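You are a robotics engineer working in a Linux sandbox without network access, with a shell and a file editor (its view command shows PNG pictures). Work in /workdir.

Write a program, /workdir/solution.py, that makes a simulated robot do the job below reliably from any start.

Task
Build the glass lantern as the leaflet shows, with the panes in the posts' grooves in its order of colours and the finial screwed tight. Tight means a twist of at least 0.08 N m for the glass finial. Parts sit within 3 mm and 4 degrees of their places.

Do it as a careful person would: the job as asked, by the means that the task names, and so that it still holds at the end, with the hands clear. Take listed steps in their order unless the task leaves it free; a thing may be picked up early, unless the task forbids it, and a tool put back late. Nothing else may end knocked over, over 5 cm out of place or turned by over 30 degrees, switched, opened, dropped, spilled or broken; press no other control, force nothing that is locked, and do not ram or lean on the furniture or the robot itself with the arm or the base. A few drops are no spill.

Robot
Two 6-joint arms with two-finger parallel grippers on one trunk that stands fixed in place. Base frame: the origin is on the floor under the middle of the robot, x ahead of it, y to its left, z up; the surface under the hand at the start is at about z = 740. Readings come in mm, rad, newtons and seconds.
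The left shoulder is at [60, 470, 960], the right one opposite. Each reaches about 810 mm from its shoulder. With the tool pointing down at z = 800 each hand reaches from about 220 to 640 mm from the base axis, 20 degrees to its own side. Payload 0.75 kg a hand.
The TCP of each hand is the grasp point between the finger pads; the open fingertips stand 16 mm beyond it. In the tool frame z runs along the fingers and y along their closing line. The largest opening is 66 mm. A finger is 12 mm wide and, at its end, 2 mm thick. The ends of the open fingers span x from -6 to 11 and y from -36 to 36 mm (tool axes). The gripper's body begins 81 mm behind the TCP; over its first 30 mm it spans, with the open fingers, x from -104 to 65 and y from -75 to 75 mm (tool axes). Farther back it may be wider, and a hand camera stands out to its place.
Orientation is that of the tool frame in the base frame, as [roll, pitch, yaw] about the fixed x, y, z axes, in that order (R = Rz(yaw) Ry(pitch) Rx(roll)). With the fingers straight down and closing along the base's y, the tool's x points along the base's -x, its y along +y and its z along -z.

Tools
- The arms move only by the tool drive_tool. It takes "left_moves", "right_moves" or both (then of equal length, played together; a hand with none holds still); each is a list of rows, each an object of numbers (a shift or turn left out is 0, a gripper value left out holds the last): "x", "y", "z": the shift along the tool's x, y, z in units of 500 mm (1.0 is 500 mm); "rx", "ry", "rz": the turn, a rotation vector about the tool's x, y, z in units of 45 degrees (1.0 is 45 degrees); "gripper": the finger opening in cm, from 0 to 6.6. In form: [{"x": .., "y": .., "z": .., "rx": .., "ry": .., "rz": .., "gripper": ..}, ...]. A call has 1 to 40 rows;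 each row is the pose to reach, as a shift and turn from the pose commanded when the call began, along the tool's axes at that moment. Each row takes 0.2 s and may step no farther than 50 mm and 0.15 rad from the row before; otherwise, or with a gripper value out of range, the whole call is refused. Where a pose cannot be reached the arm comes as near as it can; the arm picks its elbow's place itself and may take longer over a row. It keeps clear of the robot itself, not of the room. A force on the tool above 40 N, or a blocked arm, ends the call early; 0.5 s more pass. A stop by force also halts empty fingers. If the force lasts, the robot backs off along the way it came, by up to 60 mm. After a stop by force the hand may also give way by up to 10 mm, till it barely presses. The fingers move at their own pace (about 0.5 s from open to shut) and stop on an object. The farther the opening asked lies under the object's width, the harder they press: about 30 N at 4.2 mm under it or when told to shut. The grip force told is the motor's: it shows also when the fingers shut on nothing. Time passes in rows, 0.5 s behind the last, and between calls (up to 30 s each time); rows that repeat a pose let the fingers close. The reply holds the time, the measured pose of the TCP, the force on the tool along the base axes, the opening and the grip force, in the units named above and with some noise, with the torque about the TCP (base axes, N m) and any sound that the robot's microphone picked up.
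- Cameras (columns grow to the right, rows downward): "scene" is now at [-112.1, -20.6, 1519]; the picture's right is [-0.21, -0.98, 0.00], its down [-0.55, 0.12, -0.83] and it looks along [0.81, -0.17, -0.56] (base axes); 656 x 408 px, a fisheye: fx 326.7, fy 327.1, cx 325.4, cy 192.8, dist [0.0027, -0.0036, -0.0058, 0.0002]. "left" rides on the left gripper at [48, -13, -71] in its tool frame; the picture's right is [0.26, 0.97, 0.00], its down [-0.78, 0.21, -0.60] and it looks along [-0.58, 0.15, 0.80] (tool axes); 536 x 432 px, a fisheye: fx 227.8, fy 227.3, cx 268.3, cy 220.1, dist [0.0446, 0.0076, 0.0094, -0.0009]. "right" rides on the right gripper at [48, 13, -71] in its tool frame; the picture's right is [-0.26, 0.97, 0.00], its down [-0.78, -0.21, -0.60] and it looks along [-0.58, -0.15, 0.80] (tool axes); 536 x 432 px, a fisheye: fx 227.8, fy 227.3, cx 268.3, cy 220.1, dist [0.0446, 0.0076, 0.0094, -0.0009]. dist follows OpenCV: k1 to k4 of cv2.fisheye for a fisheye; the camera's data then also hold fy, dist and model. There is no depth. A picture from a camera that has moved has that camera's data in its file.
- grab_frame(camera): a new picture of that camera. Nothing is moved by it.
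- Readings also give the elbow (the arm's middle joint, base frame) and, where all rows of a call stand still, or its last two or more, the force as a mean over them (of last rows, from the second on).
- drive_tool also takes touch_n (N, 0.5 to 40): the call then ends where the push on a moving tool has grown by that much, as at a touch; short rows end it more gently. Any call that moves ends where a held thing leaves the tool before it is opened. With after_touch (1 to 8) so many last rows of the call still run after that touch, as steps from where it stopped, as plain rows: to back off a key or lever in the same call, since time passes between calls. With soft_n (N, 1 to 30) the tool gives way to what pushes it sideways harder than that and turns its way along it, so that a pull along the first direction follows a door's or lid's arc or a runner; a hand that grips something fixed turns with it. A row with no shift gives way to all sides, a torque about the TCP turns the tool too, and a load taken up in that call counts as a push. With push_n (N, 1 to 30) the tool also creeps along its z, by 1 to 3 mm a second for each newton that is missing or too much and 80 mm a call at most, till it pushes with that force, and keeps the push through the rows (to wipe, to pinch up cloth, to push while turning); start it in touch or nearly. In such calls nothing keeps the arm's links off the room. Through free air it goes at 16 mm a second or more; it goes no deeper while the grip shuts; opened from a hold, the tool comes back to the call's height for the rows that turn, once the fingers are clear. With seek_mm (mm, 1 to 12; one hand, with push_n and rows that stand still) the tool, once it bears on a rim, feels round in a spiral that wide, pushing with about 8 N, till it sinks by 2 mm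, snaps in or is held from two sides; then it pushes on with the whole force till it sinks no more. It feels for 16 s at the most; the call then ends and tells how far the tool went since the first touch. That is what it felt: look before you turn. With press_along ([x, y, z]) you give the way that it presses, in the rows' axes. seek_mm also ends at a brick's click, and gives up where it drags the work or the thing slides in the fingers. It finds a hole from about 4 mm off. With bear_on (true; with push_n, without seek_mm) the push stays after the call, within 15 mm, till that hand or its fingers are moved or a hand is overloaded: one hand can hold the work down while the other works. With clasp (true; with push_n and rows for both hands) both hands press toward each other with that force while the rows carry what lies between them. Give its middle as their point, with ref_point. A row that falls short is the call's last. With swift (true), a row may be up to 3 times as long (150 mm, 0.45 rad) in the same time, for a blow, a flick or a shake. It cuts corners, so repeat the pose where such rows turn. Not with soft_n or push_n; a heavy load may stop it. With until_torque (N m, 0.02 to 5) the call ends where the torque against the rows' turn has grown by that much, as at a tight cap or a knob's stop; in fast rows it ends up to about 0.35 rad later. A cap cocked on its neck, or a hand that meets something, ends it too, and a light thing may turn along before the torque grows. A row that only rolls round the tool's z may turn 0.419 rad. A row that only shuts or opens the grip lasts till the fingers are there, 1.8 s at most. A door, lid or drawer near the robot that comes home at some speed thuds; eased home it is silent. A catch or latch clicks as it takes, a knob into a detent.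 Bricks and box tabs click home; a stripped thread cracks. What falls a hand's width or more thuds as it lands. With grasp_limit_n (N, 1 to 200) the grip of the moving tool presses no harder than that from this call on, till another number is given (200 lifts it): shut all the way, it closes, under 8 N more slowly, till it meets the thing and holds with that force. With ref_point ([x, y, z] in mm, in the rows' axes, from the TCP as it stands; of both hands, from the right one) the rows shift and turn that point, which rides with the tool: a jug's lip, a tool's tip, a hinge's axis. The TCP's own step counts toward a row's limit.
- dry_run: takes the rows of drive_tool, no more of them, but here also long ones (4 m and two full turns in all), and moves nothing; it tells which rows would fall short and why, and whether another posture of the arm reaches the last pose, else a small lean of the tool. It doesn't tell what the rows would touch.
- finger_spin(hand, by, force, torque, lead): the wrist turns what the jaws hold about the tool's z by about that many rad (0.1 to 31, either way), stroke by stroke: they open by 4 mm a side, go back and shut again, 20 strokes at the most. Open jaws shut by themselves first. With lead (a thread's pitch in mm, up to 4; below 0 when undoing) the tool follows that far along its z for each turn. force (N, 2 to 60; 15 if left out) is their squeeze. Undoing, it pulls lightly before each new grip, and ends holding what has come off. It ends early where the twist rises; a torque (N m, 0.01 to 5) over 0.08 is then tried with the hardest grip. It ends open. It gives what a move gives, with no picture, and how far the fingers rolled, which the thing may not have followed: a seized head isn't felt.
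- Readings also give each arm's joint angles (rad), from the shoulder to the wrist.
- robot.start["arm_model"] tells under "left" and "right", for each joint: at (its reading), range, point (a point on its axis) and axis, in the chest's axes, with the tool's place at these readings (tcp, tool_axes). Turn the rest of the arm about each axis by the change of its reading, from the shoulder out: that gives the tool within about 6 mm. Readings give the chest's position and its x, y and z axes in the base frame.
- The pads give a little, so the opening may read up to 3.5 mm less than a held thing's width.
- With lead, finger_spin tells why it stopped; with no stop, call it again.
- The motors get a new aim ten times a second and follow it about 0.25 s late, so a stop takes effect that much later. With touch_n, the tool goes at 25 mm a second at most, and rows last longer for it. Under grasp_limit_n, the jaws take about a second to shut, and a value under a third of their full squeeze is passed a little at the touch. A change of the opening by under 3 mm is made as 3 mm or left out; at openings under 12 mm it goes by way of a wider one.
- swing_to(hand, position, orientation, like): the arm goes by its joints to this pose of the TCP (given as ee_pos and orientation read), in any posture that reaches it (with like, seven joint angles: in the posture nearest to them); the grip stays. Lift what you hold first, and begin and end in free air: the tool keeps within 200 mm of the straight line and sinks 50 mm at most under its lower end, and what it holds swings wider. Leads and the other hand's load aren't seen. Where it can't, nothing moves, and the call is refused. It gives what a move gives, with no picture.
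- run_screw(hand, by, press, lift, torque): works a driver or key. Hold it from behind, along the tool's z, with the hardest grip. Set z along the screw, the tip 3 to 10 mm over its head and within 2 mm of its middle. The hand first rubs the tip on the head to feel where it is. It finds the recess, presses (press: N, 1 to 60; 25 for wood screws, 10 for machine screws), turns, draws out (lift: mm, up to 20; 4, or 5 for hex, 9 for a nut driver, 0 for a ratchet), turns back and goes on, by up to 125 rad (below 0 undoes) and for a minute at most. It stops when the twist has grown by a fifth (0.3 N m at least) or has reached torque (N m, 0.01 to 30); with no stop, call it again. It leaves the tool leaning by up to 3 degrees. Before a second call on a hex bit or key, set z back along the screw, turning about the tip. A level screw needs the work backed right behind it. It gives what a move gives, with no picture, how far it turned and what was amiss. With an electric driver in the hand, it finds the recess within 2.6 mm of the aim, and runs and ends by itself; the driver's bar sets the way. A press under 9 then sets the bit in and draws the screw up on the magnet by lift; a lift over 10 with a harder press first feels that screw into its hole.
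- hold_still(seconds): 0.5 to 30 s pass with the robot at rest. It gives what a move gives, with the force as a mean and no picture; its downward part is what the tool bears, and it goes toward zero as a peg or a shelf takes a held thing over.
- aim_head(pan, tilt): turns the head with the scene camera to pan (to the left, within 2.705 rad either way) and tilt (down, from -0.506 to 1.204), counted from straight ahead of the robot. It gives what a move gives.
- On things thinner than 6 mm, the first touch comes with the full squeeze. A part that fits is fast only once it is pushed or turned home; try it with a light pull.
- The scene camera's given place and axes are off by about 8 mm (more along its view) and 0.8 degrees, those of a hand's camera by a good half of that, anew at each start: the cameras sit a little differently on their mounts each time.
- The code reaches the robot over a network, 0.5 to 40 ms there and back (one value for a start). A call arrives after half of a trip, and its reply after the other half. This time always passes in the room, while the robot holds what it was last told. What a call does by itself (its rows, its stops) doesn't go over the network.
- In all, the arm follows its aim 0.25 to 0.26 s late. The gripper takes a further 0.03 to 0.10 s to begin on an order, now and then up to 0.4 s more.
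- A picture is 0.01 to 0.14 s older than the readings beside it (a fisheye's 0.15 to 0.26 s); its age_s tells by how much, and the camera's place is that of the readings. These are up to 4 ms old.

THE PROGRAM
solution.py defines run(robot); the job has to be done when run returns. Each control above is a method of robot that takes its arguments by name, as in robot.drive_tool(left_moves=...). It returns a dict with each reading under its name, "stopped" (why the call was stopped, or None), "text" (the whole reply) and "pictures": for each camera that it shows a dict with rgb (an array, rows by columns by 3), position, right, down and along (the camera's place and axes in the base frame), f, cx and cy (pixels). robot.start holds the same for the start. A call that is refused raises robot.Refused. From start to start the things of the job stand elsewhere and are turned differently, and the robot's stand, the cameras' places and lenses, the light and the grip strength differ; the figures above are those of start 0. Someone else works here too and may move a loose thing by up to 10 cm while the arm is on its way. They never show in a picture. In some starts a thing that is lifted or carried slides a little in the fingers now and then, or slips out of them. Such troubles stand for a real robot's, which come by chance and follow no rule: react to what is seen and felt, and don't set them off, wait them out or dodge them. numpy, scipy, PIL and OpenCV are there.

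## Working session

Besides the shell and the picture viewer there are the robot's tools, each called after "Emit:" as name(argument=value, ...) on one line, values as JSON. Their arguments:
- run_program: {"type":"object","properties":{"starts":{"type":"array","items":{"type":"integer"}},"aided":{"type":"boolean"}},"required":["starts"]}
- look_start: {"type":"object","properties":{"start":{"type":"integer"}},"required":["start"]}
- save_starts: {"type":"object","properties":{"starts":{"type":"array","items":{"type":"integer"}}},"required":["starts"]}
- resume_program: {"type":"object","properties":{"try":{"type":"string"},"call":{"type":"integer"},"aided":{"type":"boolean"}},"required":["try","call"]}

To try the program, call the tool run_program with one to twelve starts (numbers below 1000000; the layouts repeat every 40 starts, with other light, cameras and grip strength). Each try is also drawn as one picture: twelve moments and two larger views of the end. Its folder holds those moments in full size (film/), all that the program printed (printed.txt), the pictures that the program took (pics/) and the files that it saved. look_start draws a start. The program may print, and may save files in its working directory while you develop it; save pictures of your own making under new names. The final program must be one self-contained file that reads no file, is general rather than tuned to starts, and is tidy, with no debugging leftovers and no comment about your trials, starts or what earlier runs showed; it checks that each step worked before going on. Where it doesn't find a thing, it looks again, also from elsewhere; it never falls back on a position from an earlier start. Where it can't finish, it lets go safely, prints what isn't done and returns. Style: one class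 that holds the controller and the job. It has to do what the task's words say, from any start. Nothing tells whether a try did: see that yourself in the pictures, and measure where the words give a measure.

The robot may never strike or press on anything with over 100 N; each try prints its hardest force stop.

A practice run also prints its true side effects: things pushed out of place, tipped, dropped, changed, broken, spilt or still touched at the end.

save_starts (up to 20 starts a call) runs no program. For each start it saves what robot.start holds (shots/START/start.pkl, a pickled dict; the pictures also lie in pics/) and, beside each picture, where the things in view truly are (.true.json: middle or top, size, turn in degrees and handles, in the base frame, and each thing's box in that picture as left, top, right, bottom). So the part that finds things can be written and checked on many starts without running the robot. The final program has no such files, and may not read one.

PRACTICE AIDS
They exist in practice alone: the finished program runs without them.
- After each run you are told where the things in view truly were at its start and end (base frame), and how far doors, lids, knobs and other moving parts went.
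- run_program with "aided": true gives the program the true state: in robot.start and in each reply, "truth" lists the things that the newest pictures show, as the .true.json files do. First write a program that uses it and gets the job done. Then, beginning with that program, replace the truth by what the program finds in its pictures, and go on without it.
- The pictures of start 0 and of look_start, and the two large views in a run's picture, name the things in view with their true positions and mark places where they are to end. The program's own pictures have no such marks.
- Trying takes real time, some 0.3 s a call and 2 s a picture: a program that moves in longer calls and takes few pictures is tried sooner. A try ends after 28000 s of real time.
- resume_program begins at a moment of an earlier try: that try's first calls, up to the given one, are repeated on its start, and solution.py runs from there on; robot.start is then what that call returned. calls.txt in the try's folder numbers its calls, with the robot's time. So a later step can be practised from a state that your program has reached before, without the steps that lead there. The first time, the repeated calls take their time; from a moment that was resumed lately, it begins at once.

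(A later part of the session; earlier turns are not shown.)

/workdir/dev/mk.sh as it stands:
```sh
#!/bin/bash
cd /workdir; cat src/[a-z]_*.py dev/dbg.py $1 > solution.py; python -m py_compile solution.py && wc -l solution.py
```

```bash
cd /workdir && cat src/g_handle.py src/h_job.py
```

```text
    # ------------------------------------------------------------------ handling

    def is_parked(self, hand):
        return np.linalg.norm((self.tool(hand) - self.parking(hand))[:3, 3]) < 80

    def call_in(self, hand):
        """Makes way for a hand."""
        for other in SIDE:
            if other != hand and not self.is_parked(other):
                self.park(other)

    def take_hold(self, plan):
        """Brings the fingers to a part as planned, by sight, and closes them on it."""
        hand, name, options = plan.hand, plan.name, plan.options

        def goal(height):
            return upright(z=height) @ self.pose(name) @ plan.grasp

        self.call_in(hand)
        self.travel(hand, goal(35) @ upright(z=-50), options.opening)
        view = self.find(hand, name)
        if name in POSTS and self.read_grooves([view], name):
            raise Setback(f"the grooves of {name} face another way")
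        self.slide(hand, goal(32), 10)
        self.find(hand, name)
        self.slide(hand, goal(0), 10)
        for _ in range(3):
            self.find(hand, name)
            if np.abs((self.tool(hand) - goal(0))[:3, 3]).max() < 1.5:
                break
            self.slide(hand, goal(0))
        self.note("pick", name, untwist(inv(goal(0)) @ self.tool(hand)))
        if options.width:
            self.clasp(hand, name, options.width)

    def clasp(self, hand, name, width):
        self.grip(hand, 0)
        self.note("width", self.opening[hand], self.reading[f"{hand}_grip_force"])
        if not width - 4 < self.opening[hand] < width + 2:
            raise Setback(f"the fingers did not close on the {name}")

    def lift(self, plan):
        """Lifts the part between the fingers clear, unless it is in the air already."""
        hand, name, node = plan.hand, plan.name, self.nodes[plan.name]
        if not self.held:
            height = 125 if name in PANES and node.parent == "plinth" else 35
            if node.parent != "plinth":
                node.origin = node.parent, node.pose
            self.held = plan
            self.seated.discard(name)
            self.attach(name, f"{hand} tool")
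            self.slacken(name, 1.0)
            self.slide(hand, upright(z=height) @ self.tool(hand), 5)
            self.check_hold(hand, name, 1.5)

    def note(self, *a):
        pass

    def check_hold(self, hand, name, play):
        """Measures a part in the hand, where it may have slid by about so much."""
        self.slacken(name, play)
        self.find(hand, name)

    def steer(self, hand, name, poses, step=1.5, forces=None, **options):
        """Moves the held part through these poses, pushing at its foot with a force at each."""
        tools = [pose @ self.between(name, f"{hand} tool") for pose in poses]
        if forces is not None:
            tools = [self.pushing(hand, tool, pose[:3, 3], force) for tool, pose, force in zip(tools, poses, forces)]
        tools.insert(0, self.tool(hand))
        return self.drive(hand, [q for a, b in zip(tools, tools[1:]) for q in self.line(hand, a, b, step)], **options)

    def bring(self, hand, name, pose):
        self.travel(hand, pose @ self.between(name, f"{hand} tool"))
        self.check_hold(hand, name, 0.7)

    def release(self, plan, parent):
        """Lets go of a part that stands on the table or the parent, and draws the hand away."""
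        self.attach(plan.name, parent)
        self.held = None
        self.grip(plan.hand, plan.options.opening)
        self.loosen(plan.name, (1, 1, 1.5, 0.02, 0.02, 0.02))
        self.slide(plan.hand, upright(z=35) @ self.tool(plan.hand), 6)

    def ground(self, name):
        """Takes in that a part rests on the table."""
        x, y, yaw = *self.pose(name)[:2, 3], heading(self.pose(name))
        self.observe(None, name, upright(x, y, TABLE, yaw), (1e3, 1e3, 0.2, 0.001, 0.001, 1e3))

    def set_down(self, plan):
        """Carries a part to another place on the table."""
        hand, name = plan.hand, plan.name
        self.lift(plan)
        self.bring(hand, name, upright(z=25) @ plan.seat)
        self.steer(hand, name, [upright(z=4) @ plan.seat], 10)
        self.steer(hand, name, [upright(z=-3) @ plan.seat], free=False)
        self.release(plan, None)
        self.moves[name] += 1
        self.ground(name)
        self.find(hand, name)

    def put_back(self):
        """Returns the part in the hand, if any, to where it came from."""
        if plan := self.held:
            parent, pose = self.nodes[plan.name].origin
            self.bring(plan.hand, plan.name, upright(z=30) @ self.pose(parent) @ pose)
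            self.steer(plan.hand, plan.name, [self.pose(parent) @ pose], 3, free=False, touch_n=8)
            self.release(plan, parent)

    def drag(self, plan):
        """Slides the pane stand over the table: pulled by a pane, or pushed with the fingertips."""
        hand, name = plan.hand, plan.name
        if not self.moves[name]:
            self.nodes["stand's home"].pose = self.pose(name)
        self.moves[name] += 1
        self.attach(name, f"{hand} tool")
        try:
            if not self.steer(hand, name, [plan.seat], 4, free=False, touch_n=25):
                raise Setback("the pane stand does not slide")
        finally:
            self.attach(name, None)
            self.loosen(name, (5, 5, 5, 0.03, 0.03, 0.08))
            self.ground(name)
        self.grip(hand, plan.options.opening)
        self.slide(hand, upright(z=15) @ self.tool(hand) @ upright(z=-50), 8)
        self.find(hand, name)

    def watch(self, hand, name, play):
        """Measures a held part against the lantern, which may have been nudged."""
        self.loosen("plinth", np.multiply(play, (1, 1, 0, 0, 0, 0.01)))
        self.slacken(name, play)
        if name == "roof":
            self.look("left" if hand == "right" else "right", name, *POSTS)
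        self.find(hand, name)

    def miss(self, name, seat):
        """How far a part is from its seat in the plinth's frame: shift and turn."""
        return untwist(inv(seat) @ self.between("plinth", name))

    def dock(self, hand, name, seat, fit, corner):
        """Sets the held part in a close fit.  Tells whether it went in.

        It is tipped so that one corner dips first, and that corner is stroked against the wall
        of the fit, a little lower each time, until the rest drops in too."""
        way, down = np.array([np.cos(corner), np.sin(corner), 0]), np.array([0, 0, -1.0])

        def at(aside, dip, share=1.0):
            turn = share * fit.tilt * np.cross((0, 0, 1), way)
            return self.pose("plinth") @ seat @ frame(aside * way + (0, 0, fit.depth + share * fit.tilt * fit.radius - dip), turn)

        for dip in (-9, -3):
            self.steer(hand, name, [at(fit.off, dip)], 8)
            self.watch(hand, name, 0.1)
        self.note("dock", name, untwist(inv(at(fit.off, -3)) @ self.pose(name)))
        push = fit.push * (self.pose("plinth") @ seat)[:3, :3] @ way
        strokes = [stroke for dip in (1.0, 2.2, 3.4, 4.6) for stroke in ((at(fit.off, dip), 0 * push), (at(fit.on, dip), push))]
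        poses, forces = zip(*strokes, (at(fit.on / 2, 6), push + down))
        self.steer(hand, name, poses, 2.0, forces, free=False)
        self.note("swept", self.miss(name, seat))
        self.watch(hand, name, 1.0)
        miss = self.miss(name, seat)
        self.note("seen", miss)
        if miss[2] > fit.depth - fit.caught or np.hypot(*miss[:2]) > 5:
            return False
        self.steer(hand, name, [at(0, min(fit.depth, 6), 0), at(0, fit.depth, 0)], 2.0, [0.5 * down, 2.5 * down], free=False)
        self.note("home", self.miss(name, seat))
        return self.miss(name, seat)[2] < 3

    def thread(self, hand, name, seat, side):
        """Feeds the held pane into the grooves of two posts and down.  Tells whether it went in.

        The posts rock in their sockets.  One lower corner goes down between them and finds the first
        groove by a sideways wiggle; that post is pushed out till the other corner can follow."""
        top, half = POST_LENGTH - TENON, PANE_WIDTH / 2
        posts = [n for n in POSTS if abs((inv(seat) @ self.nodes[n].pose)[1, 3]) < SOCKET]

        def go(*stops, step=1.5, **options):
            """Moves the leading corner through stops (out, aside, dip, lean); tells how far the posts are spread."""
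            self.steer(hand, name, [self.pose("plinth") @ seat @ frame((side * out, aside, top - dip), (0, side * lean, 0))
                                    @ upright(-side * half) for out, aside, dip, lean in stops], step, **options)
            self.slacken(name, (0.5, 0.3, 0.5, 0.25, 0.8, 0.25))
            for post in posts:
                self.loosen(post, (0.2, 0.2, 0, 0.015, 0.015, 0.015))
            view = self.look(hand, name, *posts)
            tops = np.array([(inv(seat) @ self.nodes[n].pose @ upright(z=POST_LENGTH))[0, 3] for n in posts])
            self.note("go", stops[-1], self.miss(name, seat), tops, [view.seen[n] for n in (name, *posts)])
            return np.ptp(tops) - 2 * SOCKET

        go((28, 0, -8, 0.2), step=8)
        go((28, 0, 8, 0.2), step=4)
        go((35, 0, 8, 0.2), (36, 3, 8, 0.2), (37, -3, 8, 0.2), (37, 3, 8, 0.2), (38, 0, 8, 0.2), (44, 0, 8, 0.17))
        go((45, 0, 9, 0), (half, 0, 11, 0))
        for reach in (3, 4, 5):
            if go((half, reach, 13, 0), (half, -reach, 15, 0), (half, reach, 17, 0), (half, 0, 20, 0)) < 3.3:
                break
        if go((half, 0, 65, 0), step=4, touch_n=12) > 6 or self.miss(name, seat)[2] > 65:
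            return False
        self.steer(hand, name, self.pose("plinth") @ seat @ upright(z=(7, 0)), 3, [(0, 0, 0), (0, 0, -2.0)], free=False, touch_n=12)
        self.note("home", self.miss(name, seat))
        return self.miss(name, seat)[2] < 15

    def settle(self, plan):
        """Lets go of a part in its seat and checks it there, from farther back if the fingers hide it."""
        hand, name = plan.hand, plan.name
        self.release(plan, "plinth")
        if not self.look(hand, name).seen[name]:
            self.slacken(name, (1, 1, 4, 1, 1, 1))
            self.slide(hand, upright(z=15) @ self.tool(hand) @ upright(z=-45))
            self.find(hand, name)
        miss = self.miss(name, plan.seat)
        self.note("seated", name, miss)
        if miss[2] > 3 or np.hypot(*miss[:2]) > 4 or np.hypot(*miss[3:5]) > 0.06:
            raise Setback(f"the {name} is not in its seat")
        self.seated.add(name)
        self.reset(name, "plinth", plan.seat, (0.7, 0.7, 0.3, 0.015, 0.015, 0.02))

    def insert(self, plan):
        """Sets the tea light, a post or the roof in its seat."""
        hand, name, seat = plan.hand, plan.name, plan.seat
        fit = FITS["post" if name in POSTS else name]
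        self.lift(plan)
        self.bring(hand, name, self.pose("plinth") @ seat @ upright(z=fit.depth + 25))
        corners = np.arange(0.5, 4) * QUARTER
        turns = fit.tilt * np.c_[-np.sin(corners), np.cos(corners), 0 * corners]
        ease = self.ease(hand, self.pose("plinth") @ seat @ frame((0, 0, fit.depth), turns) @ plan.grasp)
        for corner in np.tile(corners[np.argsort(-ease)[:2]], 3):
            if self.dock(hand, name, seat, fit, corner):
                return self.settle(plan)
            self.slide(hand, upright(z=12) @ self.tool(hand), 4)
            self.check_hold(hand, name, 0.7)
        raise Setback(f"the {name} does not go in")

    def glaze(self, plan):
        """Sets a pane between two posts."""
        hand, name, seat = plan.hand, plan.name, plan.seat
        above, sides = seat @ upright(z=POST_LENGTH - TENON + 25), np.array([1, -1])
        self.lift(plan)
        self.bring(hand, name, self.pose("plinth") @ above)
        ease = self.ease(hand, self.pose("plinth") @ seat @ frame((0, 0, 125), np.outer(sides, (0, 0.2, 0))) @ plan.grasp)
        for side in np.tile(sides[np.argsort(-ease)], 2):
            self.note("side", side)
            self.straighten_posts()
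            if self.thread(hand, name, seat, side):
                self.straighten_posts()
                return self.settle(plan)
            self.steer(hand, name, [self.pose("plinth") @ above], 6)
        raise Setback(f"the {self.nodes[name].colour} pane does not go in")

    def straighten_posts(self):
        """Takes in that the posts right themselves when let be."""
        for name in POSTS:
            self.reset(name, "plinth", POST_SEATS[self.socket(name)], (0.5, 0.5, 0.2, 0.008, 0.008, 0.02))

    def finial_offset(self, hand):
        """Measures how far the finial is from its home on the roof."""
        self.loosen("roof", (0.5, 0.5, 0.3, 0.003, 0.003, 0.01))
        self.slacken("finial", (0.3, 0.3, 0.7, 0.4, 0.4, 0))
        self.find(hand, "roof", "finial")
        offset = self.between("roof", "finial")[:3, 3] - (0, 0, FINIAL_HOME)
        self.note("finial", offset, self.between("plinth", "roof")[:3, 3])
        return offset

    def screw(self, hand, step):
        """Bears lightly on the finial and turns it by one stroke.  Tells if the twist stopped that."""
        tool = self.tool(hand)
        self.slide(hand, self.pushing(hand, tool, tool[:3, 3], (0, 0, -3.0)), free=False)
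        return self.roll(hand, STROKE, step, until_torque=TWIST)

    def start_thread(self, plan):
        """Sets the finial on the stud and turns it, and lets go only when it has taken."""
        hand, name = plan.hand, plan.name

        def lower(height, step, **options):
            self.steer(hand, name, [self.pose("roof") @ upright(z=FINIAL_HOME + height, yaw=heading(self.between("roof", name)))],
                       step, **options)
            return self.finial_offset(hand)

        self.lift(plan)
        self.bring(hand, name, self.pose("plinth") @ plan.seat @ upright(z=35))
        self.roll(hand, -STROKE, 0.4)
        for _ in range(4):
            for height in (28, THREAD + 10, THREAD + 4):
                lower(height, 4)
            if np.hypot(*lower(THREAD - 1, 1, free=False)[:2]) < 2.5:
                self.screw(hand, 0.16)
                offset = self.finial_offset(hand)
                if np.hypot(*offset[:2]) < 2 and offset[2] < THREAD + 0.5:
                    self.attach(name, "roof")
                    self.held = None
                    return self.tighten(plan)
                self.roll(hand, -STROKE, 0.16)
        raise Setback("the finial does not take the thread")

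    def tighten(self, plan):
        """Screws the finial on until the twist stops two strokes running, the second a slow one."""
        hand, name, stops = plan.hand, plan.name, 0
        for _ in range(14):
            self.grip(hand, plan.options.opening)
            self.roll(hand, -STROKE, 0.4)
            for _ in range(2):
                self.finial_offset(hand)
                yaw = heading(self.tool(hand) @ inv(plan.options.poses[0]))
                goal = upright(*self.pose(name)[:3, 3], yaw) @ plan.options.poses[0]
                if np.abs((self.tool(hand) - goal)[:3, 3]).max() < 1.5:
                    break
                self.slide(hand, goal)
            self.clasp(hand, name, plan.options.width)
            stops = stops + 1 if self.screw(hand, 0.04 if stops else 0.16) else 0
            self.loosen("plinth", (0.3, 0.3, 0, 0, 0, 0.04 if stops else 0.003))
            if stops == 2:
                self.release(plan, "roof")
                if self.finial_offset(hand)[2] > 2.5:
                    raise Setback("the finial is stuck above its seat")
                return self.seated.add(name)
        raise Setback("the finial does not get tight")

    # ------------------------------------------------------------------ the job

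    def recover(self):
        """Gets the hands clear after a setback and finds out where things are now."""
        plan = self.held
        if plan and self.grip(plan.hand, 0) < plan.options.width - 3:
            self.held = None
            self.note("DROP", plan.name, self.pose(plan.name)[:3, 3])
            self.reset(plan.name, *self.nodes[plan.name].origin, (2, 2, 0.5, 0.02, 0.02, 0.03))
            self.doubtful.add(plan.name)
        for hand in SIDE:
            if not self.is_parked(hand):
                if not (self.held and self.held.hand == hand):
                    self.grip(hand, min(self.opening[hand] + 20, OPEN))
                self.rise_clear(hand)
                self.park(hand)
        self.review()

    def step(self):
        """Takes the next part and does with it what is planned."""
        plan = self.held or self.next_plan()
        if plan is None:
            raise Setback("the next part is out of reach")
        self.note("PLAN", plan.name, plan.finish.__name__, plan.hand, plan.score, np.arccos(np.clip(-plan.grasp[2, 2], -1, 1)), plan.seat[:3, 3])
        if not self.held:
            self.take_hold(plan)
        plan.finish(plan)

    def persist(self, action):
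        """Does something, and tries again after setbacks.  Tells whether it got done."""
        for attempt in range(5):
            try:
                if attempt:
                    self.recover()
                action()
                return True
            except (Setback, self.robot.Refused) as trouble:
                self.note("SETBACK", trouble)
                print(f"Setback: {trouble}")
        return False

    def build(self):
        self.enter_parts()
        going = self.persist(self.unfold) and self.persist(self.survey)
        for _ in range(40):
            if going and "finial" not in self.seated:
                going = self.persist(self.step)
        self.persist(self.put_back)
        self.persist(self.recover)
        missing = [n for n in ("tea light", *POSTS, *PANES, "roof", "finial") if n not in self.seated]
        print("Not done: " + ", ".join(missing) if missing else "The lantern is built.")
```

```bash
cd /workdir && cat dev/dbg.py dev/xc.py dev/x12.py dev/res.sh dev/lg.sh
```

```text
import pickle, time, traceback
np.set_printoptions(precision=1, suppress=True, linewidth=200)
class Spy:
    def __init__(s, robot, b):
        s._r, s._b, s.start, s.Refused = robot, b, robot.start, robot.Refused
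    def __getattr__(s, n):
        def call(**kw):
            r = getattr(s._r, n)(**kw); b = s._b; b.calls += 1
            if 'truth' in r and r['truth']: b.truth = r['truth']
            if n == 'grab_frame': b.rgb = r['pictures'][kw['camera']]['rgb']; b.data = r['pictures'][kw['camera']]
            elif r.get('stopped') or any(k in kw for k in ('push_n','touch_n','lead','until_torque')) or any(w in r['text'] for w in ('short','ound','slid')):
                t = r['text']; b.say('REPLY', n, {k: v for k, v in kw.items() if 'moves' not in k}, r.get('stopped'), '|', ' '.join(l for l in t.split('\n') if not l.startswith(('clock','left_','right_','chest','head')))[:500])
            return r
        return call
class Dbg(LanternBuilder):
    def __init__(s, robot):
        s.calls = 0; s.f = open('dbg.txt', 'w'); s.n = 0; s.truth = []; s.notes = []
        super().__init__(Spy(robot, s))
    def say(s, *a): print(f'[{s.calls} {s.reading["clock"]:.0f}s]', *a, file=s.f, flush=True)
    def report(s, v, n, m, ft, seen):
        s.notes.append(f"{n} {len(m.points)} q{ft.quality:.2f} c{ft.colour:.2f} s{ft.surprise:.0f}{'' if seen else ' NO'}")
    def report_search(s, n, g, sc): s.say('search', n, *[f'({m[0,3]:.0f},{m[1,3]:.0f},{m[2,3]:.0f}) {l:.2f}' for m, l in zip(g, sc)])
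    def report_votes(s, v): s.say('votes', v.round().astype(int).tolist())
    def note(s, *a): s.say('NOTE', *[np.r_[x[:3], np.degrees(x[3:])] if isinstance(x, np.ndarray) and x.shape == (6,) else round(x, 2) if isinstance(x, float) else x for x in a], 'F', *[s.force(h) for h in SIDE if np.linalg.norm((s.tool(h) - s.parking(h))[:3, 3]) > 80])
    def picture(s, camera):
        v = super().picture(camera); v.data = s.data; s.n += 1; v.n = s.n
        v.before = pickle.dumps(dict(nodes={k: SimpleNamespace(**{**vars(n), 'shape': None, 'grasps': None}) for k, n in s.nodes.items()}, cov=s.cov, joints=s.joints, opening=s.opening))
        return v
    def look(s, camera, *w, **k):
        v = super().look(camera, *w, **k); s.show(v); return v
    def show(s, v):
        s.say('look', v.n, v.camera, ', '.join(s.notes)); s.notes = []
        pts = [project(v, carry(P, s.marks(v, [n], P).points)) for n in s.parts() for P in [s.between(v.camera, n)]]
        pickle.dump(dict(data=v.data, camera=v.camera, before=v.before, pts=np.concatenate(pts), truth=s.truth, poses={n: s.pose(n) for n in s.nodes}), open(f'v{v.n:03d}.pkl', 'wb'))
    def send(s, hand, commands, *a, **k):
        try: super().send(hand, commands, *a, **k)
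        finally: s.log.append((s.calls, hand, commands[-1], s.joints[hand], s.reading[hand + '_ft_force'], s.reading[hand + '_wrist_torque'], s.opening[hand]))
    def rel(s, base, name):
        d = untwist(s.between(base, name)); return np.r_[d[:3], np.degrees(d[3:])]
    def tr(s, key):
        return [(t['centre'], t['yaw'], t['tilt']) for t in s.truth if key in t['name']]
    def force(s, h): return np.array(s.reading[h + '_ft_force'])
    def dump(s):
        pickle.dump({k: {a: SimpleNamespace(**{**vars(n), 'shape': None, 'grasps': None}) for a, n in v.items()} if k == 'nodes' else v for k, v in vars(s).items() if k not in ('robot', 'f', 'rgb', 'data', 'log', 'reading', 'dock', 'last_view', 'shapes', 'grasps')}, open(f'state{s.calls}.pkl', 'wb')); s.say('DUMP', s.calls)
    def step(s):
        if not s.held: s.dump()
        super().step()
    def load(s, path):
        vars(s).update(pickle.load(open('/workdir/runs/' + path, 'rb')))
        s.shapes, s.grasps = make_shapes(), make_grasps()
        for n, node in s.nodes.items():
            kind = PLACES.get(n) or (n if n in s.shapes else n.split()[0])
            node.shape, node.grasps = s.shapes.get(kind), s.grasps.get(kind)
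def run(robot):
    b = Dbg(robot); b.log = []
    try: job(b)
    except Exception: b.say(traceback.format_exc()); print(traceback.format_exc()[-120:])
    pickle.dump(b.log, open('log.pkl', 'wb'))
def aim_at(h, p, dist, az, tilt):
    R = upright(yaw=az) @ leaning(tilt); return frame(np.array(p) - dist * R[:3, 2]) @ R
def azim(h, p): return np.arctan2(p[1] - 470 * SIDE[h], p[0] - 60)
def deg(d): return np.r_[d[:3], np.degrees(d[3:])]
def grooves(b, h):
    v = b.picture(h)
    for n in POSTS:
        base = b.nodes[n].pose.copy(); q = []
        for k in range(4):
            b.nodes[n].pose = base @ upright(yaw=k * QUARTER)
            pr = b.between(h, n); f = b.fit(v, b.marks(v, [n], pr), pr, b.doubt(h, n)); q.append(f.quality if f else 0)
        b.nodes[n].pose = base @ upright(yaw=int(np.argmax(q)) * QUARTER)
        b.say(n, np.round(np.array(q) * 100), b.pose(n)[:3, 3], np.degrees(heading(b.pose(n))))
    b.show(v)
def job(b): b.build()
#!/bin/bash
# res.sh RUN CALL xN.py
cd /workdir; dev/mk.sh "dev/xc.py dev/$3"; echo "RESUME='$1/state$2.pkl'" >> solution.py
#!/bin/bash
grep -v " look " /workdir/runs/$1/dbg.txt | grep -v "'touch_n': 12} None" | sed 's/array//g; s/np.True_/T/g; s/np.False_/F/g; s/True/T/g; s/NOTE //; s/  */ /g; s/\[ /[/g' | cut -c1-${2:-170}
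```

```bash
cd /workdir && dev/mk.sh "dev/xc.py dev/x12.py" && cp solution.py tmp/sol_028.py && df -h /workdir | tail -1 && nproc && free -g | head -2
```

```text
1767 solution.py
/dev/vda        252G  7.7G   74G  10% /
2
               total        used        free      shared  buff/cache   available
Mem:               3           0           3           0           0           3
```

Emit:
run_program(starts=[282,289,291,294,296,298,303,305,306,308,309,310], aided=true)

```text
start 282: the program ran to its end; ended at 803 s after 452 calls; force stops 0; side effects: none; picture: runs/028_start282/film.png
truly, at the start (base frame, mm): lantern plinth middle [377.0, 79.0, 755.0], turned -120.0 degrees; grooved corner post middle [515.0, 436.0, 812.0], turned -83.0 degrees; grooved corner post middle [522.0, 382.0, 812.0], turned -83.0 degrees; grooved corner post middle [529.0, 327.0, 812.0], turned 7.0 degrees; grooved corner post middle [536.0, 273.0, 812.0], turned -173.0 degrees; teal lantern pane middle [639.0, 17.0, 802.0], turned -99.0 degrees; yellow lantern pane middle [560.0, 29.0, 802.0], turned -99.0 degrees; red lantern pane middle [619.0, -93.0, 802.0], turned -99.0 degrees; blue lantern pane middle [543.0, -82.0, 802.0], turned -99.0 degrees; battery tea light middle [346.0, -50.0, 759.0], turned 67.0 degrees; lantern roof middle [402.0, 363.0, 765.0], turned -89.0 degrees; glass finial middle [706.0, -188.0, 754.0], turned -139.0 degrees; post stand middle [526.0, 355.0, 751.0], turned -83.0 degrees; lantern leaflet middle [814.0, 184.0, 873.0], turned -90.0 degrees
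truly, at the end (base frame, mm): lantern plinth middle [364.0, -50.0, 755.0], turned -79.0 degrees; grooved corner post middle [398.0, 0.0, 814.0], turned -170.0 degrees; grooved corner post middle [314.0, -16.0, 814.0], turned -81.0 degrees; grooved corner post middle [330.0, -100.0, 814.0], turned 10.0 degrees; grooved corner post middle [414.0, -85.0, 814.0], turned 101.0 degrees; yellow lantern pane middle [356.0, -8.0, 820.0], turned -170.0 degrees; red lantern pane middle [322.0, -58.0, 820.0], turned -80.0 degrees; blue lantern pane middle [371.0, -93.0, 820.0], turned -170.0 degrees; lantern roof middle [364.0, -50.0, 896.0], turned -81.0 degrees; glass finial middle [364.0, -50.0, 929.0], turned 26.0 degrees; post stand middle [523.0, 354.0, 751.0], turned -83.0 degrees
Setback: the plinth is not seen where it should be
The lantern is built.

start 289: the program ran to its end; ended at 822 s after 469 calls; force stops 0; side effects: none; picture: runs/028_start289/film.png
truly, at the start (base frame, mm): lantern plinth middle [406.0, 11.0, 755.0], turned -91.0 degrees; grooved corner post middle [552.0, 277.0, 812.0], turned -83.0 degrees; grooved corner post middle [559.0, 223.0, 812.0], turned -83.0 degrees; grooved corner post middle [566.0, 168.0, 812.0], turned 7.0 degrees; grooved corner post middle [573.0, 114.0, 812.0], turned -173.0 degrees; teal lantern pane middle [573.0, -180.0, 802.0], turned -89.0 degrees; yellow lantern pane middle [493.0, -182.0, 802.0], turned -89.0 degrees; red lantern pane middle [571.0, -292.0, 802.0], turned -89.0 degrees; blue lantern pane middle [495.0, -293.0, 802.0], turned -89.0 degrees; lantern roof middle [373.0, 181.0, 765.0], turned -84.0 degrees; glass finial middle [432.0, -236.0, 754.0], turned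 -3.0 degrees; post stand middle [562.0, 195.0, 751.0], turned -83.0 degrees
truly, at the end (base frame, mm): lantern plinth middle [338.0, -49.0, 755.0], turned -90.0 degrees; grooved corner post middle [381.0, -7.0, 815.0], turned 179.0 degrees; grooved corner post middle [296.0, -6.0, 814.0], turned -92.0 degrees; grooved corner post middle [295.0, -92.0, 814.0], turned -1.0 degrees; grooved corner post middle [381.0, -92.0, 814.0], turned 90.0 degrees; teal lantern pane middle [338.0, -92.0, 820.0], turned 179.0 degrees; red lantern pane middle [338.0, -6.0, 820.0], turned 179.0 degrees; blue lantern pane middle [295.0, -49.0, 820.0], turned -90.0 degrees; lantern roof middle [339.0, -50.0, 896.0], turned -2.0 degrees; glass finial middle [338.0, -50.0, 929.0], turned -143.0 degrees
The lantern is built.

start 291: the program ran to its end; ended at 824 s after 466 calls; force stops 0; side effects: none; picture: runs/028_start291/film.png
truly, at the start (base frame, mm): lantern plinth middle [462.0, 49.0, 755.0], turned 178.0 degrees; grooved corner post middle [587.0, 330.0, 812.0], turned -104.0 degrees; grooved corner post middle [573.0, 276.0, 812.0], turned -104.0 degrees; grooved corner post middle [560.0, 223.0, 812.0], turned -14.0 degrees; grooved corner post middle [546.0, 170.0, 812.0], turned 166.0 degrees; teal lantern pane middle [590.0, -122.0, 802.0], turned -69.0 degrees; yellow lantern pane middle [515.0, -150.0, 802.0], turned -69.0 degrees; red lantern pane middle [626.0, -228.0, 802.0], turned -69.0 degrees; blue lantern pane middle [554.0, -255.0, 802.0], turned -69.0 degrees; battery tea light middle [342.0, -29.0, 759.0], turned 127.0 degrees; lantern roof middle [613.0, 59.0, 765.0], turned -179.0 degrees; glass finial middle [365.0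, -162.0, 754.0], turned -143.0 degrees; pane stand middle [571.0, -189.0, 753.0], turned -69.0 degrees
truly, at the end (base frame, mm): lantern plinth middle [351.0, -44.0, 755.0], turned -179.0 degrees; grooved corner post middle [393.0, 0.0, 814.0], turned -179.0 degrees; grooved corner post middle [307.0, -1.0, 814.0], turned -90.0 degrees; grooved corner post middle [308.0, -87.0, 814.0], turned 0.0 degrees; grooved corner post middle [394.0, -86.0, 814.0], turned 90.0 degrees; teal lantern pane middle [350.0, -1.0, 820.0], turned -180.0 degrees; yellow lantern pane middle [308.0, -45.0, 820.0], turned -89.0 degrees; red lantern pane middle [352.0, -87.0, 820.0], turned -180.0 degrees; lantern roof middle [351.0, -44.0, 896.0], turned -180.0 degrees; glass finial middle [351.0, -44.0, 929.0], turned 72.0 degrees
Setback: the roof is not seen where it should be
The lantern is built.

start 294: the program ran to its end; ended at 713 s after 400 calls; force stops 0; side effects: none; picture: runs/028_start294/film.png
truly, at the start (base frame, mm): lantern plinth middle [386.0, 87.0, 755.0], turned 81.0 degrees; grooved corner post middle [547.0, 337.0, 812.0], turned -83.0 degrees; grooved corner post middle [554.0, 283.0, 812.0], turned -83.0 degrees; grooved corner post middle [561.0, 228.0, 812.0], turned 7.0 degrees; grooved corner post middle [569.0, 174.0, 812.0], turned -173.0 degrees; teal lantern pane middle [565.0, -100.0, 802.0], turned -101.0 degrees; yellow lantern pane middle [487.0, -84.0, 802.0], turned -101.0 degrees; red lantern pane middle [540.0, -209.0, 802.0], turned -101.0 degrees; blue lantern pane middle [465.0, -194.0, 802.0], turned -101.0 degrees; battery tea light middle [647.0, -191.0, 759.0], turned 44.0 degrees; lantern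 roof middle [392.0, 324.0, 765.0], turned -44.0 degrees; glass finial middle [395.0, -78.0, 754.0], turned -9.0 degrees; pane stand middle [513.0, -147.0, 753.0], turned -101.0 degrees; post stand middle [558.0, 256.0, 751.0], turned -83.0 degrees
truly, at the end (base frame, mm): lantern plinth middle [350.0, -47.0, 755.0], turned 90.0 degrees; grooved corner post middle [393.0, -4.0, 814.0], turned 179.0 degrees; grooved corner post middle [307.0, -4.0, 814.0], turned -91.0 degrees; grooved corner post middle [307.0, -90.0, 814.0], turned -1.0 degrees; grooved corner post middle [393.0, -90.0, 814.0], turned 89.0 degrees; teal lantern pane middle [351.0, -4.0, 820.0], turned 179.0 degrees; yellow lantern pane middle [308.0, -47.0, 820.0], turned -90.0 degrees; red lantern pane middle [350.0, -90.0, 820.0], turned 179.0 degrees; lantern roof middle [350.0, -47.0, 896.0], turned -2.0 degrees; glass finial middle [350.0, -47.0, 929.0], turned 47.0 degrees
The lantern is built.

start 296: the program ran to its end; ended at 862 s after 496 calls; force stops 0; side effects: none; picture: runs/028_start296/film.png
truly, at the start (base frame, mm): lantern plinth middle [365.0, -19.0, 755.0], turned 89.0 degrees; grooved corner post middle [627.0, 301.0, 812.0], turned -116.0 degrees; grooved corner post middle [603.0, 252.0, 812.0], turned -116.0 degrees; grooved corner post middle [579.0, 202.0, 812.0], turned -26.0 degrees; grooved corner post middle [554.0, 153.0, 812.0], turned 154.0 degrees; teal lantern pane middle [579.0, -122.0, 802.0], turned -85.0 degrees; yellow lantern pane middle [499.0, -128.0, 802.0], turned -85.0 degrees; red lantern pane middle [585.0, -234.0, 802.0], turned -85.0 degrees; blue lantern pane middle [508.0, -240.0, 802.0], turned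 -85.0 degrees; battery tea light middle [667.0, -189.0, 759.0], turned 117.0 degrees; lantern roof middle [386.0, 251.0, 765.0], turned -108.0 degrees; glass finial middle [637.0, 24.0, 754.0], turned -80.0 degrees; pane stand middle [542.0, -181.0, 753.0], turned -85.0 degrees
truly, at the end (base frame, mm): lantern plinth middle [365.0, -47.0, 755.0], turned 91.0 degrees; grooved corner post middle [322.0, -5.0, 814.0], turned -90.0 degrees; grooved corner post middle [408.0, -4.0, 814.0], turned 179.0 degrees; grooved corner post middle [323.0, -91.0, 814.0], turned -1.0 degrees; grooved corner post middle [409.0, -90.0, 814.0], turned 90.0 degrees; teal lantern pane middle [365.0, -4.0, 820.0], turned 180.0 degrees; yellow lantern pane middle [323.0, -47.0, 820.0], turned -89.0 degrees; red lantern pane middle [366.0, -91.0, 820.0], turned -179.0 degrees; lantern roof middle [365.0, -47.0, 896.0], turned -90.0 degrees; glass finial middle [365.0, -47.0, 929.0], turned 137.0 degrees
Setback: stopped in row 7 (right hand): the held thing left the tool; the commanded pose is now the measured one
The lantern is built.

start 298: the program ran to its end; ended at 827 s after 474 calls; force stops 0; side effects: none; picture: runs/028_start298/film.png
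truly, at the start (base frame, mm): lantern plinth middle [484.0, 50.0, 755.0], turned -92.0 degrees; grooved corner post middle [529.0, 334.0, 812.0], turned -109.0 degrees; grooved corner post middle [511.0, 282.0, 812.0], turned -109.0 degrees; grooved corner post middle [493.0, 229.0, 812.0], turned -19.0 degrees; grooved corner post middle [476.0, 177.0, 812.0], turned 161.0 degrees; teal lantern pane middle [685.0, -182.0, 802.0], turned -96.0 degrees; yellow lantern pane middle [605.0, -173.0, 802.0], turned -96.0 degrees; red lantern pane middle [669.0, -293.0, 802.0], turned -96.0 degrees; blue lantern pane middle [593.0, -285.0, 802.0], turned -96.0 degrees; battery tea light middle [434.0, -290.0, 759.0], turned 55.0 degrees; lantern roof middle [638.0, 48.0, 765.0], turned 82.0 degrees; glass finial middle [379.0, -29.0, 754.0], turned -109.0 degrees; post stand middle [502.0, 256.0, 751.0], turned -109.0 degrees
truly, at the end (base frame, mm): lantern plinth middle [400.0, -70.0, 755.0], turned 0.0 degrees; grooved corner post middle [357.0, -27.0, 814.0], turned -92.0 degrees; grooved corner post middle [443.0, -27.0, 815.0], turned 179.0 degrees; grooved corner post middle [356.0, -112.0, 814.0], turned -1.0 degrees; grooved corner post middle [442.0, -113.0, 814.0], turned 89.0 degrees; yellow lantern pane middle [400.0, -27.0, 820.0], turned 179.0 degrees; red lantern pane middle [357.0, -70.0, 820.0], turned -91.0 degrees; blue lantern pane middle [400.0, -113.0, 820.0], turned 179.0 degrees; lantern roof middle [399.0, -70.0, 896.0], turned 89.0 degrees; glass finial middle [399.0, -70.0, 929.0], turned 101.0 degrees; post stand middle [501.0, 257.0, 751.0], turned -108.0 degrees
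Setback: the plinth is not seen where it should be
Setback: stopped in row 4 (left hand): the held thing left the tool; the commanded pose is now the measured one
The lantern is built.

start 303: the program ran to its end; ended at 692 s after 391 calls; force stops 0; side effects: none; picture: runs/028_start303/film.png
truly, at the start (base frame, mm): lantern plinth middle [372.0, -79.0, 755.0], turned 8.0 degrees; grooved corner post middle [590.0, 235.0, 812.0], turned -108.0 degrees; grooved corner post middle [574.0, 183.0, 812.0], turned -108.0 degrees; grooved corner post middle [557.0, 131.0, 812.0], turned -18.0 degrees; grooved corner post middle [541.0, 78.0, 812.0], turned 162.0 degrees; teal lantern pane middle [623.0, -244.0, 802.0], turned -107.0 degrees; yellow lantern pane middle [546.0, -221.0, 802.0], turned -107.0 degrees; red lantern pane middle [587.0, -350.0, 802.0], turned -107.0 degrees; blue lantern pane middle [514.0, -328.0, 802.0], turned -107.0 degrees; battery tea light middle [624.0, -85.0, 759.0], turned -40.0 degrees; lantern roof middle [402.0, 131.0, 765.0], turned 177.0 degrees; glass finial middle [433.0, -276.0, 754.0], turned 120.0 degrees; pane stand middle [567.0, -285.0, 753.0], turned -107.0 degrees
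truly, at the end (base frame, mm): lantern plinth middle [375.0, -78.0, 755.0], turned 8.0 degrees; grooved corner post middle [326.0, -41.0, 814.0], turned -84.0 degrees; grooved corner post middle [411.0, -29.0, 814.0], turned -172.0 degrees; grooved corner post middle [338.0, -126.0, 815.0], turned 6.0 degrees; grooved corner post middle [423.0, -114.0, 814.0], turned 98.0 degrees; yellow lantern pane middle [369.0, -35.0, 820.0], turned -173.0 degrees; red lantern pane middle [332.0, -84.0, 820.0], turned -82.0 degrees; blue lantern pane middle [381.0, -121.0, 820.0], turned -172.0 degrees; lantern roof middle [375.0, -78.0, 896.0], turned -173.0 degrees; glass finial middle [375.0, -78.0, 929.0], turned -36.0 degrees
The lantern is built.

start 305: the program ran to its end; ended at 1140 s after 821 calls; force stops 0; side effects: none; picture: runs/028_start305/film.png
truly, at the start (base frame, mm): lantern plinth middle [449.0, -4.0, 755.0], turned -87.0 degrees; grooved corner post middle [595.0, 307.0, 812.0], turned -112.0 degrees; grooved corner post middle [575.0, 256.0, 812.0], turned -112.0 degrees; grooved corner post middle [554.0, 205.0, 812.0], turned -22.0 degrees; grooved corner post middle [533.0, 154.0, 812.0], turned 158.0 degrees; teal lantern pane middle [457.0, -188.0, 802.0], turned -65.0 degrees; yellow lantern pane middle [385.0, -222.0, 802.0], turned -65.0 degrees; red lantern pane middle [502.0, -291.0, 802.0], turned -65.0 degrees; blue lantern pane middle [433.0, -323.0, 802.0], turned -65.0 degrees; battery tea light middle [337.0, -11.0, 759.0], turned -171.0 degrees; lantern roof middle [363.0, 163.0, 765.0], turned -84.0 degrees; glass finial middle [584.0, 34.0, 754.0], turned 58.0 degrees; pane stand middle [444.0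, -256.0, 753.0], turned -65.0 degrees; post stand middle [564.0, 231.0, 751.0], turned -112.0 degrees
truly, at the end (base frame, mm): lantern plinth middle [364.0, -56.0, 755.0], turned -90.0 degrees; grooved corner post middle [321.0, -13.0, 814.0], turned -91.0 degrees; grooved corner post middle [407.0, -13.0, 814.0], turned -179.0 degrees; grooved corner post middle [321.0, -99.0, 814.0], turned 1.0 degrees; grooved corner post middle [408.0, -99.0, 814.0], turned 90.0 degrees; teal lantern pane middle [364.0, -99.0, 820.0], turned 1.0 degrees; yellow lantern pane middle [407.0, -56.0, 820.0], turned -89.0 degrees; red lantern pane middle [363.0, -14.0, 820.0], turned 0.0 degrees; blue lantern pane middle [321.0, -57.0, 820.0], turned -90.0 degrees; lantern roof middle [363.0, 163.0, 765.0], turned -84.0 degrees; glass finial middle [476.0, 97.0, 754.0], turned -12.0 degrees; pane stand middle [443.0, -257.0, 753.0], turned -65.0 degrees
Setback: the plinth is not seen where it should be
Not done: roof, finial

start 306: the program ran to its end; ended at 786 s after 453 calls; force stops 0; side effects: none; picture: runs/028_start306/film.png
truly, at the start (base frame, mm): lantern plinth middle [379.0, -94.0, 755.0], turned -69.0 degrees; grooved corner post middle [603.0, 334.0, 812.0], turned -87.0 degrees; grooved corner post middle [606.0, 279.0, 812.0], turned -87.0 degrees; grooved corner post middle [609.0, 224.0, 812.0], turned 3.0 degrees; grooved corner post middle [611.0, 169.0, 812.0], turned -177.0 degrees; teal lantern pane middle [603.0, -178.0, 802.0], turned -89.0 degrees; yellow lantern pane middle [523.0, -180.0, 802.0], turned -89.0 degrees; red lantern pane middle [602.0, -290.0, 802.0], turned -89.0 degrees; blue lantern pane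 middle [525.0, -292.0, 802.0], turned -89.0 degrees; battery tea light middle [439.0, -259.0, 759.0], turned -156.0 degrees; lantern roof middle [413.0, 130.0, 765.0], turned 53.0 degrees; glass finial middle [618.0, -58.0, 754.0], turned -95.0 degrees; pane stand middle [562.0, -235.0, 753.0], turned -89.0 degrees
truly, at the end (base frame, mm): lantern plinth middle [357.0, -60.0, 755.0], turned -90.0 degrees; grooved corner post middle [400.0, -18.0, 814.0], turned 179.0 degrees; grooved corner post middle [314.0, -17.0, 814.0], turned -92.0 degrees; grooved corner post middle [314.0, -103.0, 814.0], turned -1.0 degrees; grooved corner post middle [400.0, -104.0, 814.0], turned 89.0 degrees; teal lantern pane middle [357.0, -17.0, 820.0], turned 179.0 degrees; yellow lantern pane middle [314.0, -60.0, 820.0], turned -91.0 degrees; red lantern pane middle [357.0, -104.0, 820.0], turned 0.0 degrees; lantern roof middle [357.0, -61.0, 896.0], turned 89.0 degrees; glass finial middle [357.0, -61.0, 929.0], turned 118.0 degrees
The lantern is built.

start 308: the program ran to its end; ended at 889 s after 517 calls; force stops 0; side effects: none; picture: runs/028_start308/film.png
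truly, at the start (base frame, mm): lantern plinth middle [602.0, 101.0, 755.0], turned -58.0 degrees; grooved corner post middle [591.0, 439.0, 812.0], turned -102.0 degrees; grooved corner post middle [579.0, 385.0, 812.0], turned -102.0 degrees; grooved corner post middle [568.0, 331.0, 812.0], turned -12.0 degrees; grooved corner post middle [556.0, 278.0, 812.0], turned 168.0 degrees; teal lantern pane middle [631.0, -132.0, 802.0], turned -120.0 degrees; yellow lantern pane middle [562.0, -92.0, 802.0], turned -120.0 degrees; red lantern pane middle [572.0, -227.0, 802.0], turned -120.0 degrees; blue lantern pane middle [506.0, -188.0, 802.0], turned -120.0 degrees; battery tea light middle [395.0, -144.0, 759.0], turned 105.0 degrees; lantern roof middle [430.0, 295.0, 765.0], turned 105.0 degrees; glass finial middle [438.0, 173.0, 754.0], turned 59.0 degrees; post stand middle [573.0, 358.0, 751.0], turned -102.0 degrees
truly, at the end (base frame, mm): lantern plinth middle [363.0, -35.0, 755.0], turned -1.0 degrees; grooved corner post middle [405.0, -79.0, 814.0], turned 89.0 degrees; grooved corner post middle [321.0, 9.0, 814.0], turned -93.0 degrees; grooved corner post middle [319.0, -77.0, 814.0], turned -3.0 degrees; grooved corner post middle [407.0, 7.0, 814.0], turned 178.0 degrees; teal lantern pane middle [364.0, 8.0, 820.0], turned 178.0 degrees; yellow lantern pane middle [320.0, -34.0, 820.0], turned -92.0 degrees; red lantern pane middle [361.0, -78.0, 820.0], turned 178.0 degrees; lantern roof middle [363.0, -35.0, 896.0], turned 178.0 degrees; glass finial middle [363.0, -35.0, 929.0], turned -106.0 degrees; post stand middle [570.0, 360.0, 751.0], turned -103.0 degrees
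Setback: stopped in row 11 (left hand): the held thing left the tool; the commanded pose is now the measured one
Setback: the plinth is not seen where it should be
The lantern is built.

start 309: the program ran to its end; ended at 819 s after 462 calls; force stops 0; side effects: none; picture: runs/028_start309/film.png
truly, at the start (base frame, mm): lantern plinth middle [383.0, 64.0, 755.0], turned -108.0 degrees; grooved corner post middle [588.0, 374.0, 812.0], turned -81.0 degrees; grooved corner post middle [597.0, 320.0, 812.0], turned -81.0 degrees; grooved corner post middle [606.0, 266.0, 812.0], turned 9.0 degrees; grooved corner post middle [615.0, 211.0, 812.0], turned -171.0 degrees; teal lantern pane middle [595.0, -34.0, 802.0], turned -91.0 degrees; yellow lantern pane middle [515.0, -33.0, 802.0], turned -91.0 degrees; red lantern pane middle [590.0, -146.0, 802.0], turned -91.0 degrees; blue lantern pane middle [514.0, -145.0, 802.0], turned -91.0 degrees; battery tea light middle [437.0, -173.0, 759.0], turned 58.0 degrees; lantern roof middle [395.0, 338.0, 765.0], turned 55.0 degrees; glass finial middle [547.0, 58.0, 754.0], turned 126.0 degrees; pane stand middle [552.0, -89.0, 753.0], turned -91.0 degrees; post stand middle [602.0, 293.0, 751.0], turned -81.0 degrees
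truly, at the end (base frame, mm): lantern plinth middle [344.0, -48.0, 755.0], turned -90.0 degrees; grooved corner post middle [301.0, -5.0, 814.0], turned -92.0 degrees; grooved corner post middle [388.0, -5.0, 814.0], turned 180.0 degrees; grooved corner post middle [301.0, -91.0, 814.0], turned -1.0 degrees; grooved corner post middle [387.0, -91.0, 814.0], turned 89.0 degrees; teal lantern pane middle [345.0, -5.0, 820.0], turned 179.0 degrees; yellow lantern pane middle [301.0, -48.0, 820.0], turned -91.0 degrees; red lantern pane middle [343.0, -91.0, 820.0], turned 0.0 degrees; lantern roof middle [344.0, -48.0, 896.0], turned 89.0 degrees; glass finial middle [344.0, -48.0, 929.0], turned -18.0 degrees
The lantern is built.

start 310: the program ran to its end; ended at 723 s after 405 calls; force stops 0; side effects: none; picture: runs/028_start310/film.png
truly, at the start (base frame, mm): lantern plinth middle [400.0, 74.0, 755.0], turned 3.0 degrees; grooved corner post middle [594.0, 374.0, 812.0], turned -85.0 degrees; grooved corner post middle [599.0, 319.0, 812.0], turned -85.0 degrees; grooved corner post middle [604.0, 264.0, 812.0], turned 5.0 degrees; grooved corner post middle [608.0, 209.0, 812.0], turned -175.0 degrees; teal lantern pane middle [492.0, -111.0, 802.0], turned -62.0 degrees; yellow lantern pane middle [421.0, -149.0, 802.0], turned -62.0 degrees; red lantern pane middle [542.0, -211.0, 802.0], turned -62.0 degrees; blue lantern pane middle [475.0, -248.0, 802.0], turned -62.0 degrees; battery tea light middle [557.0, 74.0, 759.0], turned -12.0 degrees; lantern roof middle [453.0, 265.0, 765.0], turned -57.0 degrees; glass finial middle [333.0, -200.0, 754.0], turned 55.0 degrees; pane stand middle [482.0, -180.0, 753.0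], turned -62.0 degrees; post stand middle [601.0, 292.0, 751.0], turned -85.0 degrees
truly, at the end (base frame, mm): lantern plinth middle [352.0, -48.0, 755.0], turned 1.0 degrees; grooved corner post middle [308.0, -5.0, 814.0], turned -91.0 degrees; grooved corner post middle [394.0, -4.0, 814.0], turned 180.0 degrees; grooved corner post middle [309.0, -91.0, 814.0], turned 0.0 degrees; grooved corner post middle [395.0, -90.0, 814.0], turned 89.0 degrees; teal lantern pane middle [352.0, -5.0, 820.0], turned -180.0 degrees; yellow lantern pane middle [309.0, -48.0, 820.0], turned -90.0 degrees; red lantern pane middle [352.0, -91.0, 820.0], turned 0.0 degrees; lantern roof middle [352.0, -48.0, 896.0], turned -1.0 degrees; glass finial middle [352.0, -48.0, 929.0], turned -108.0 degrees
The lantern is built.
```

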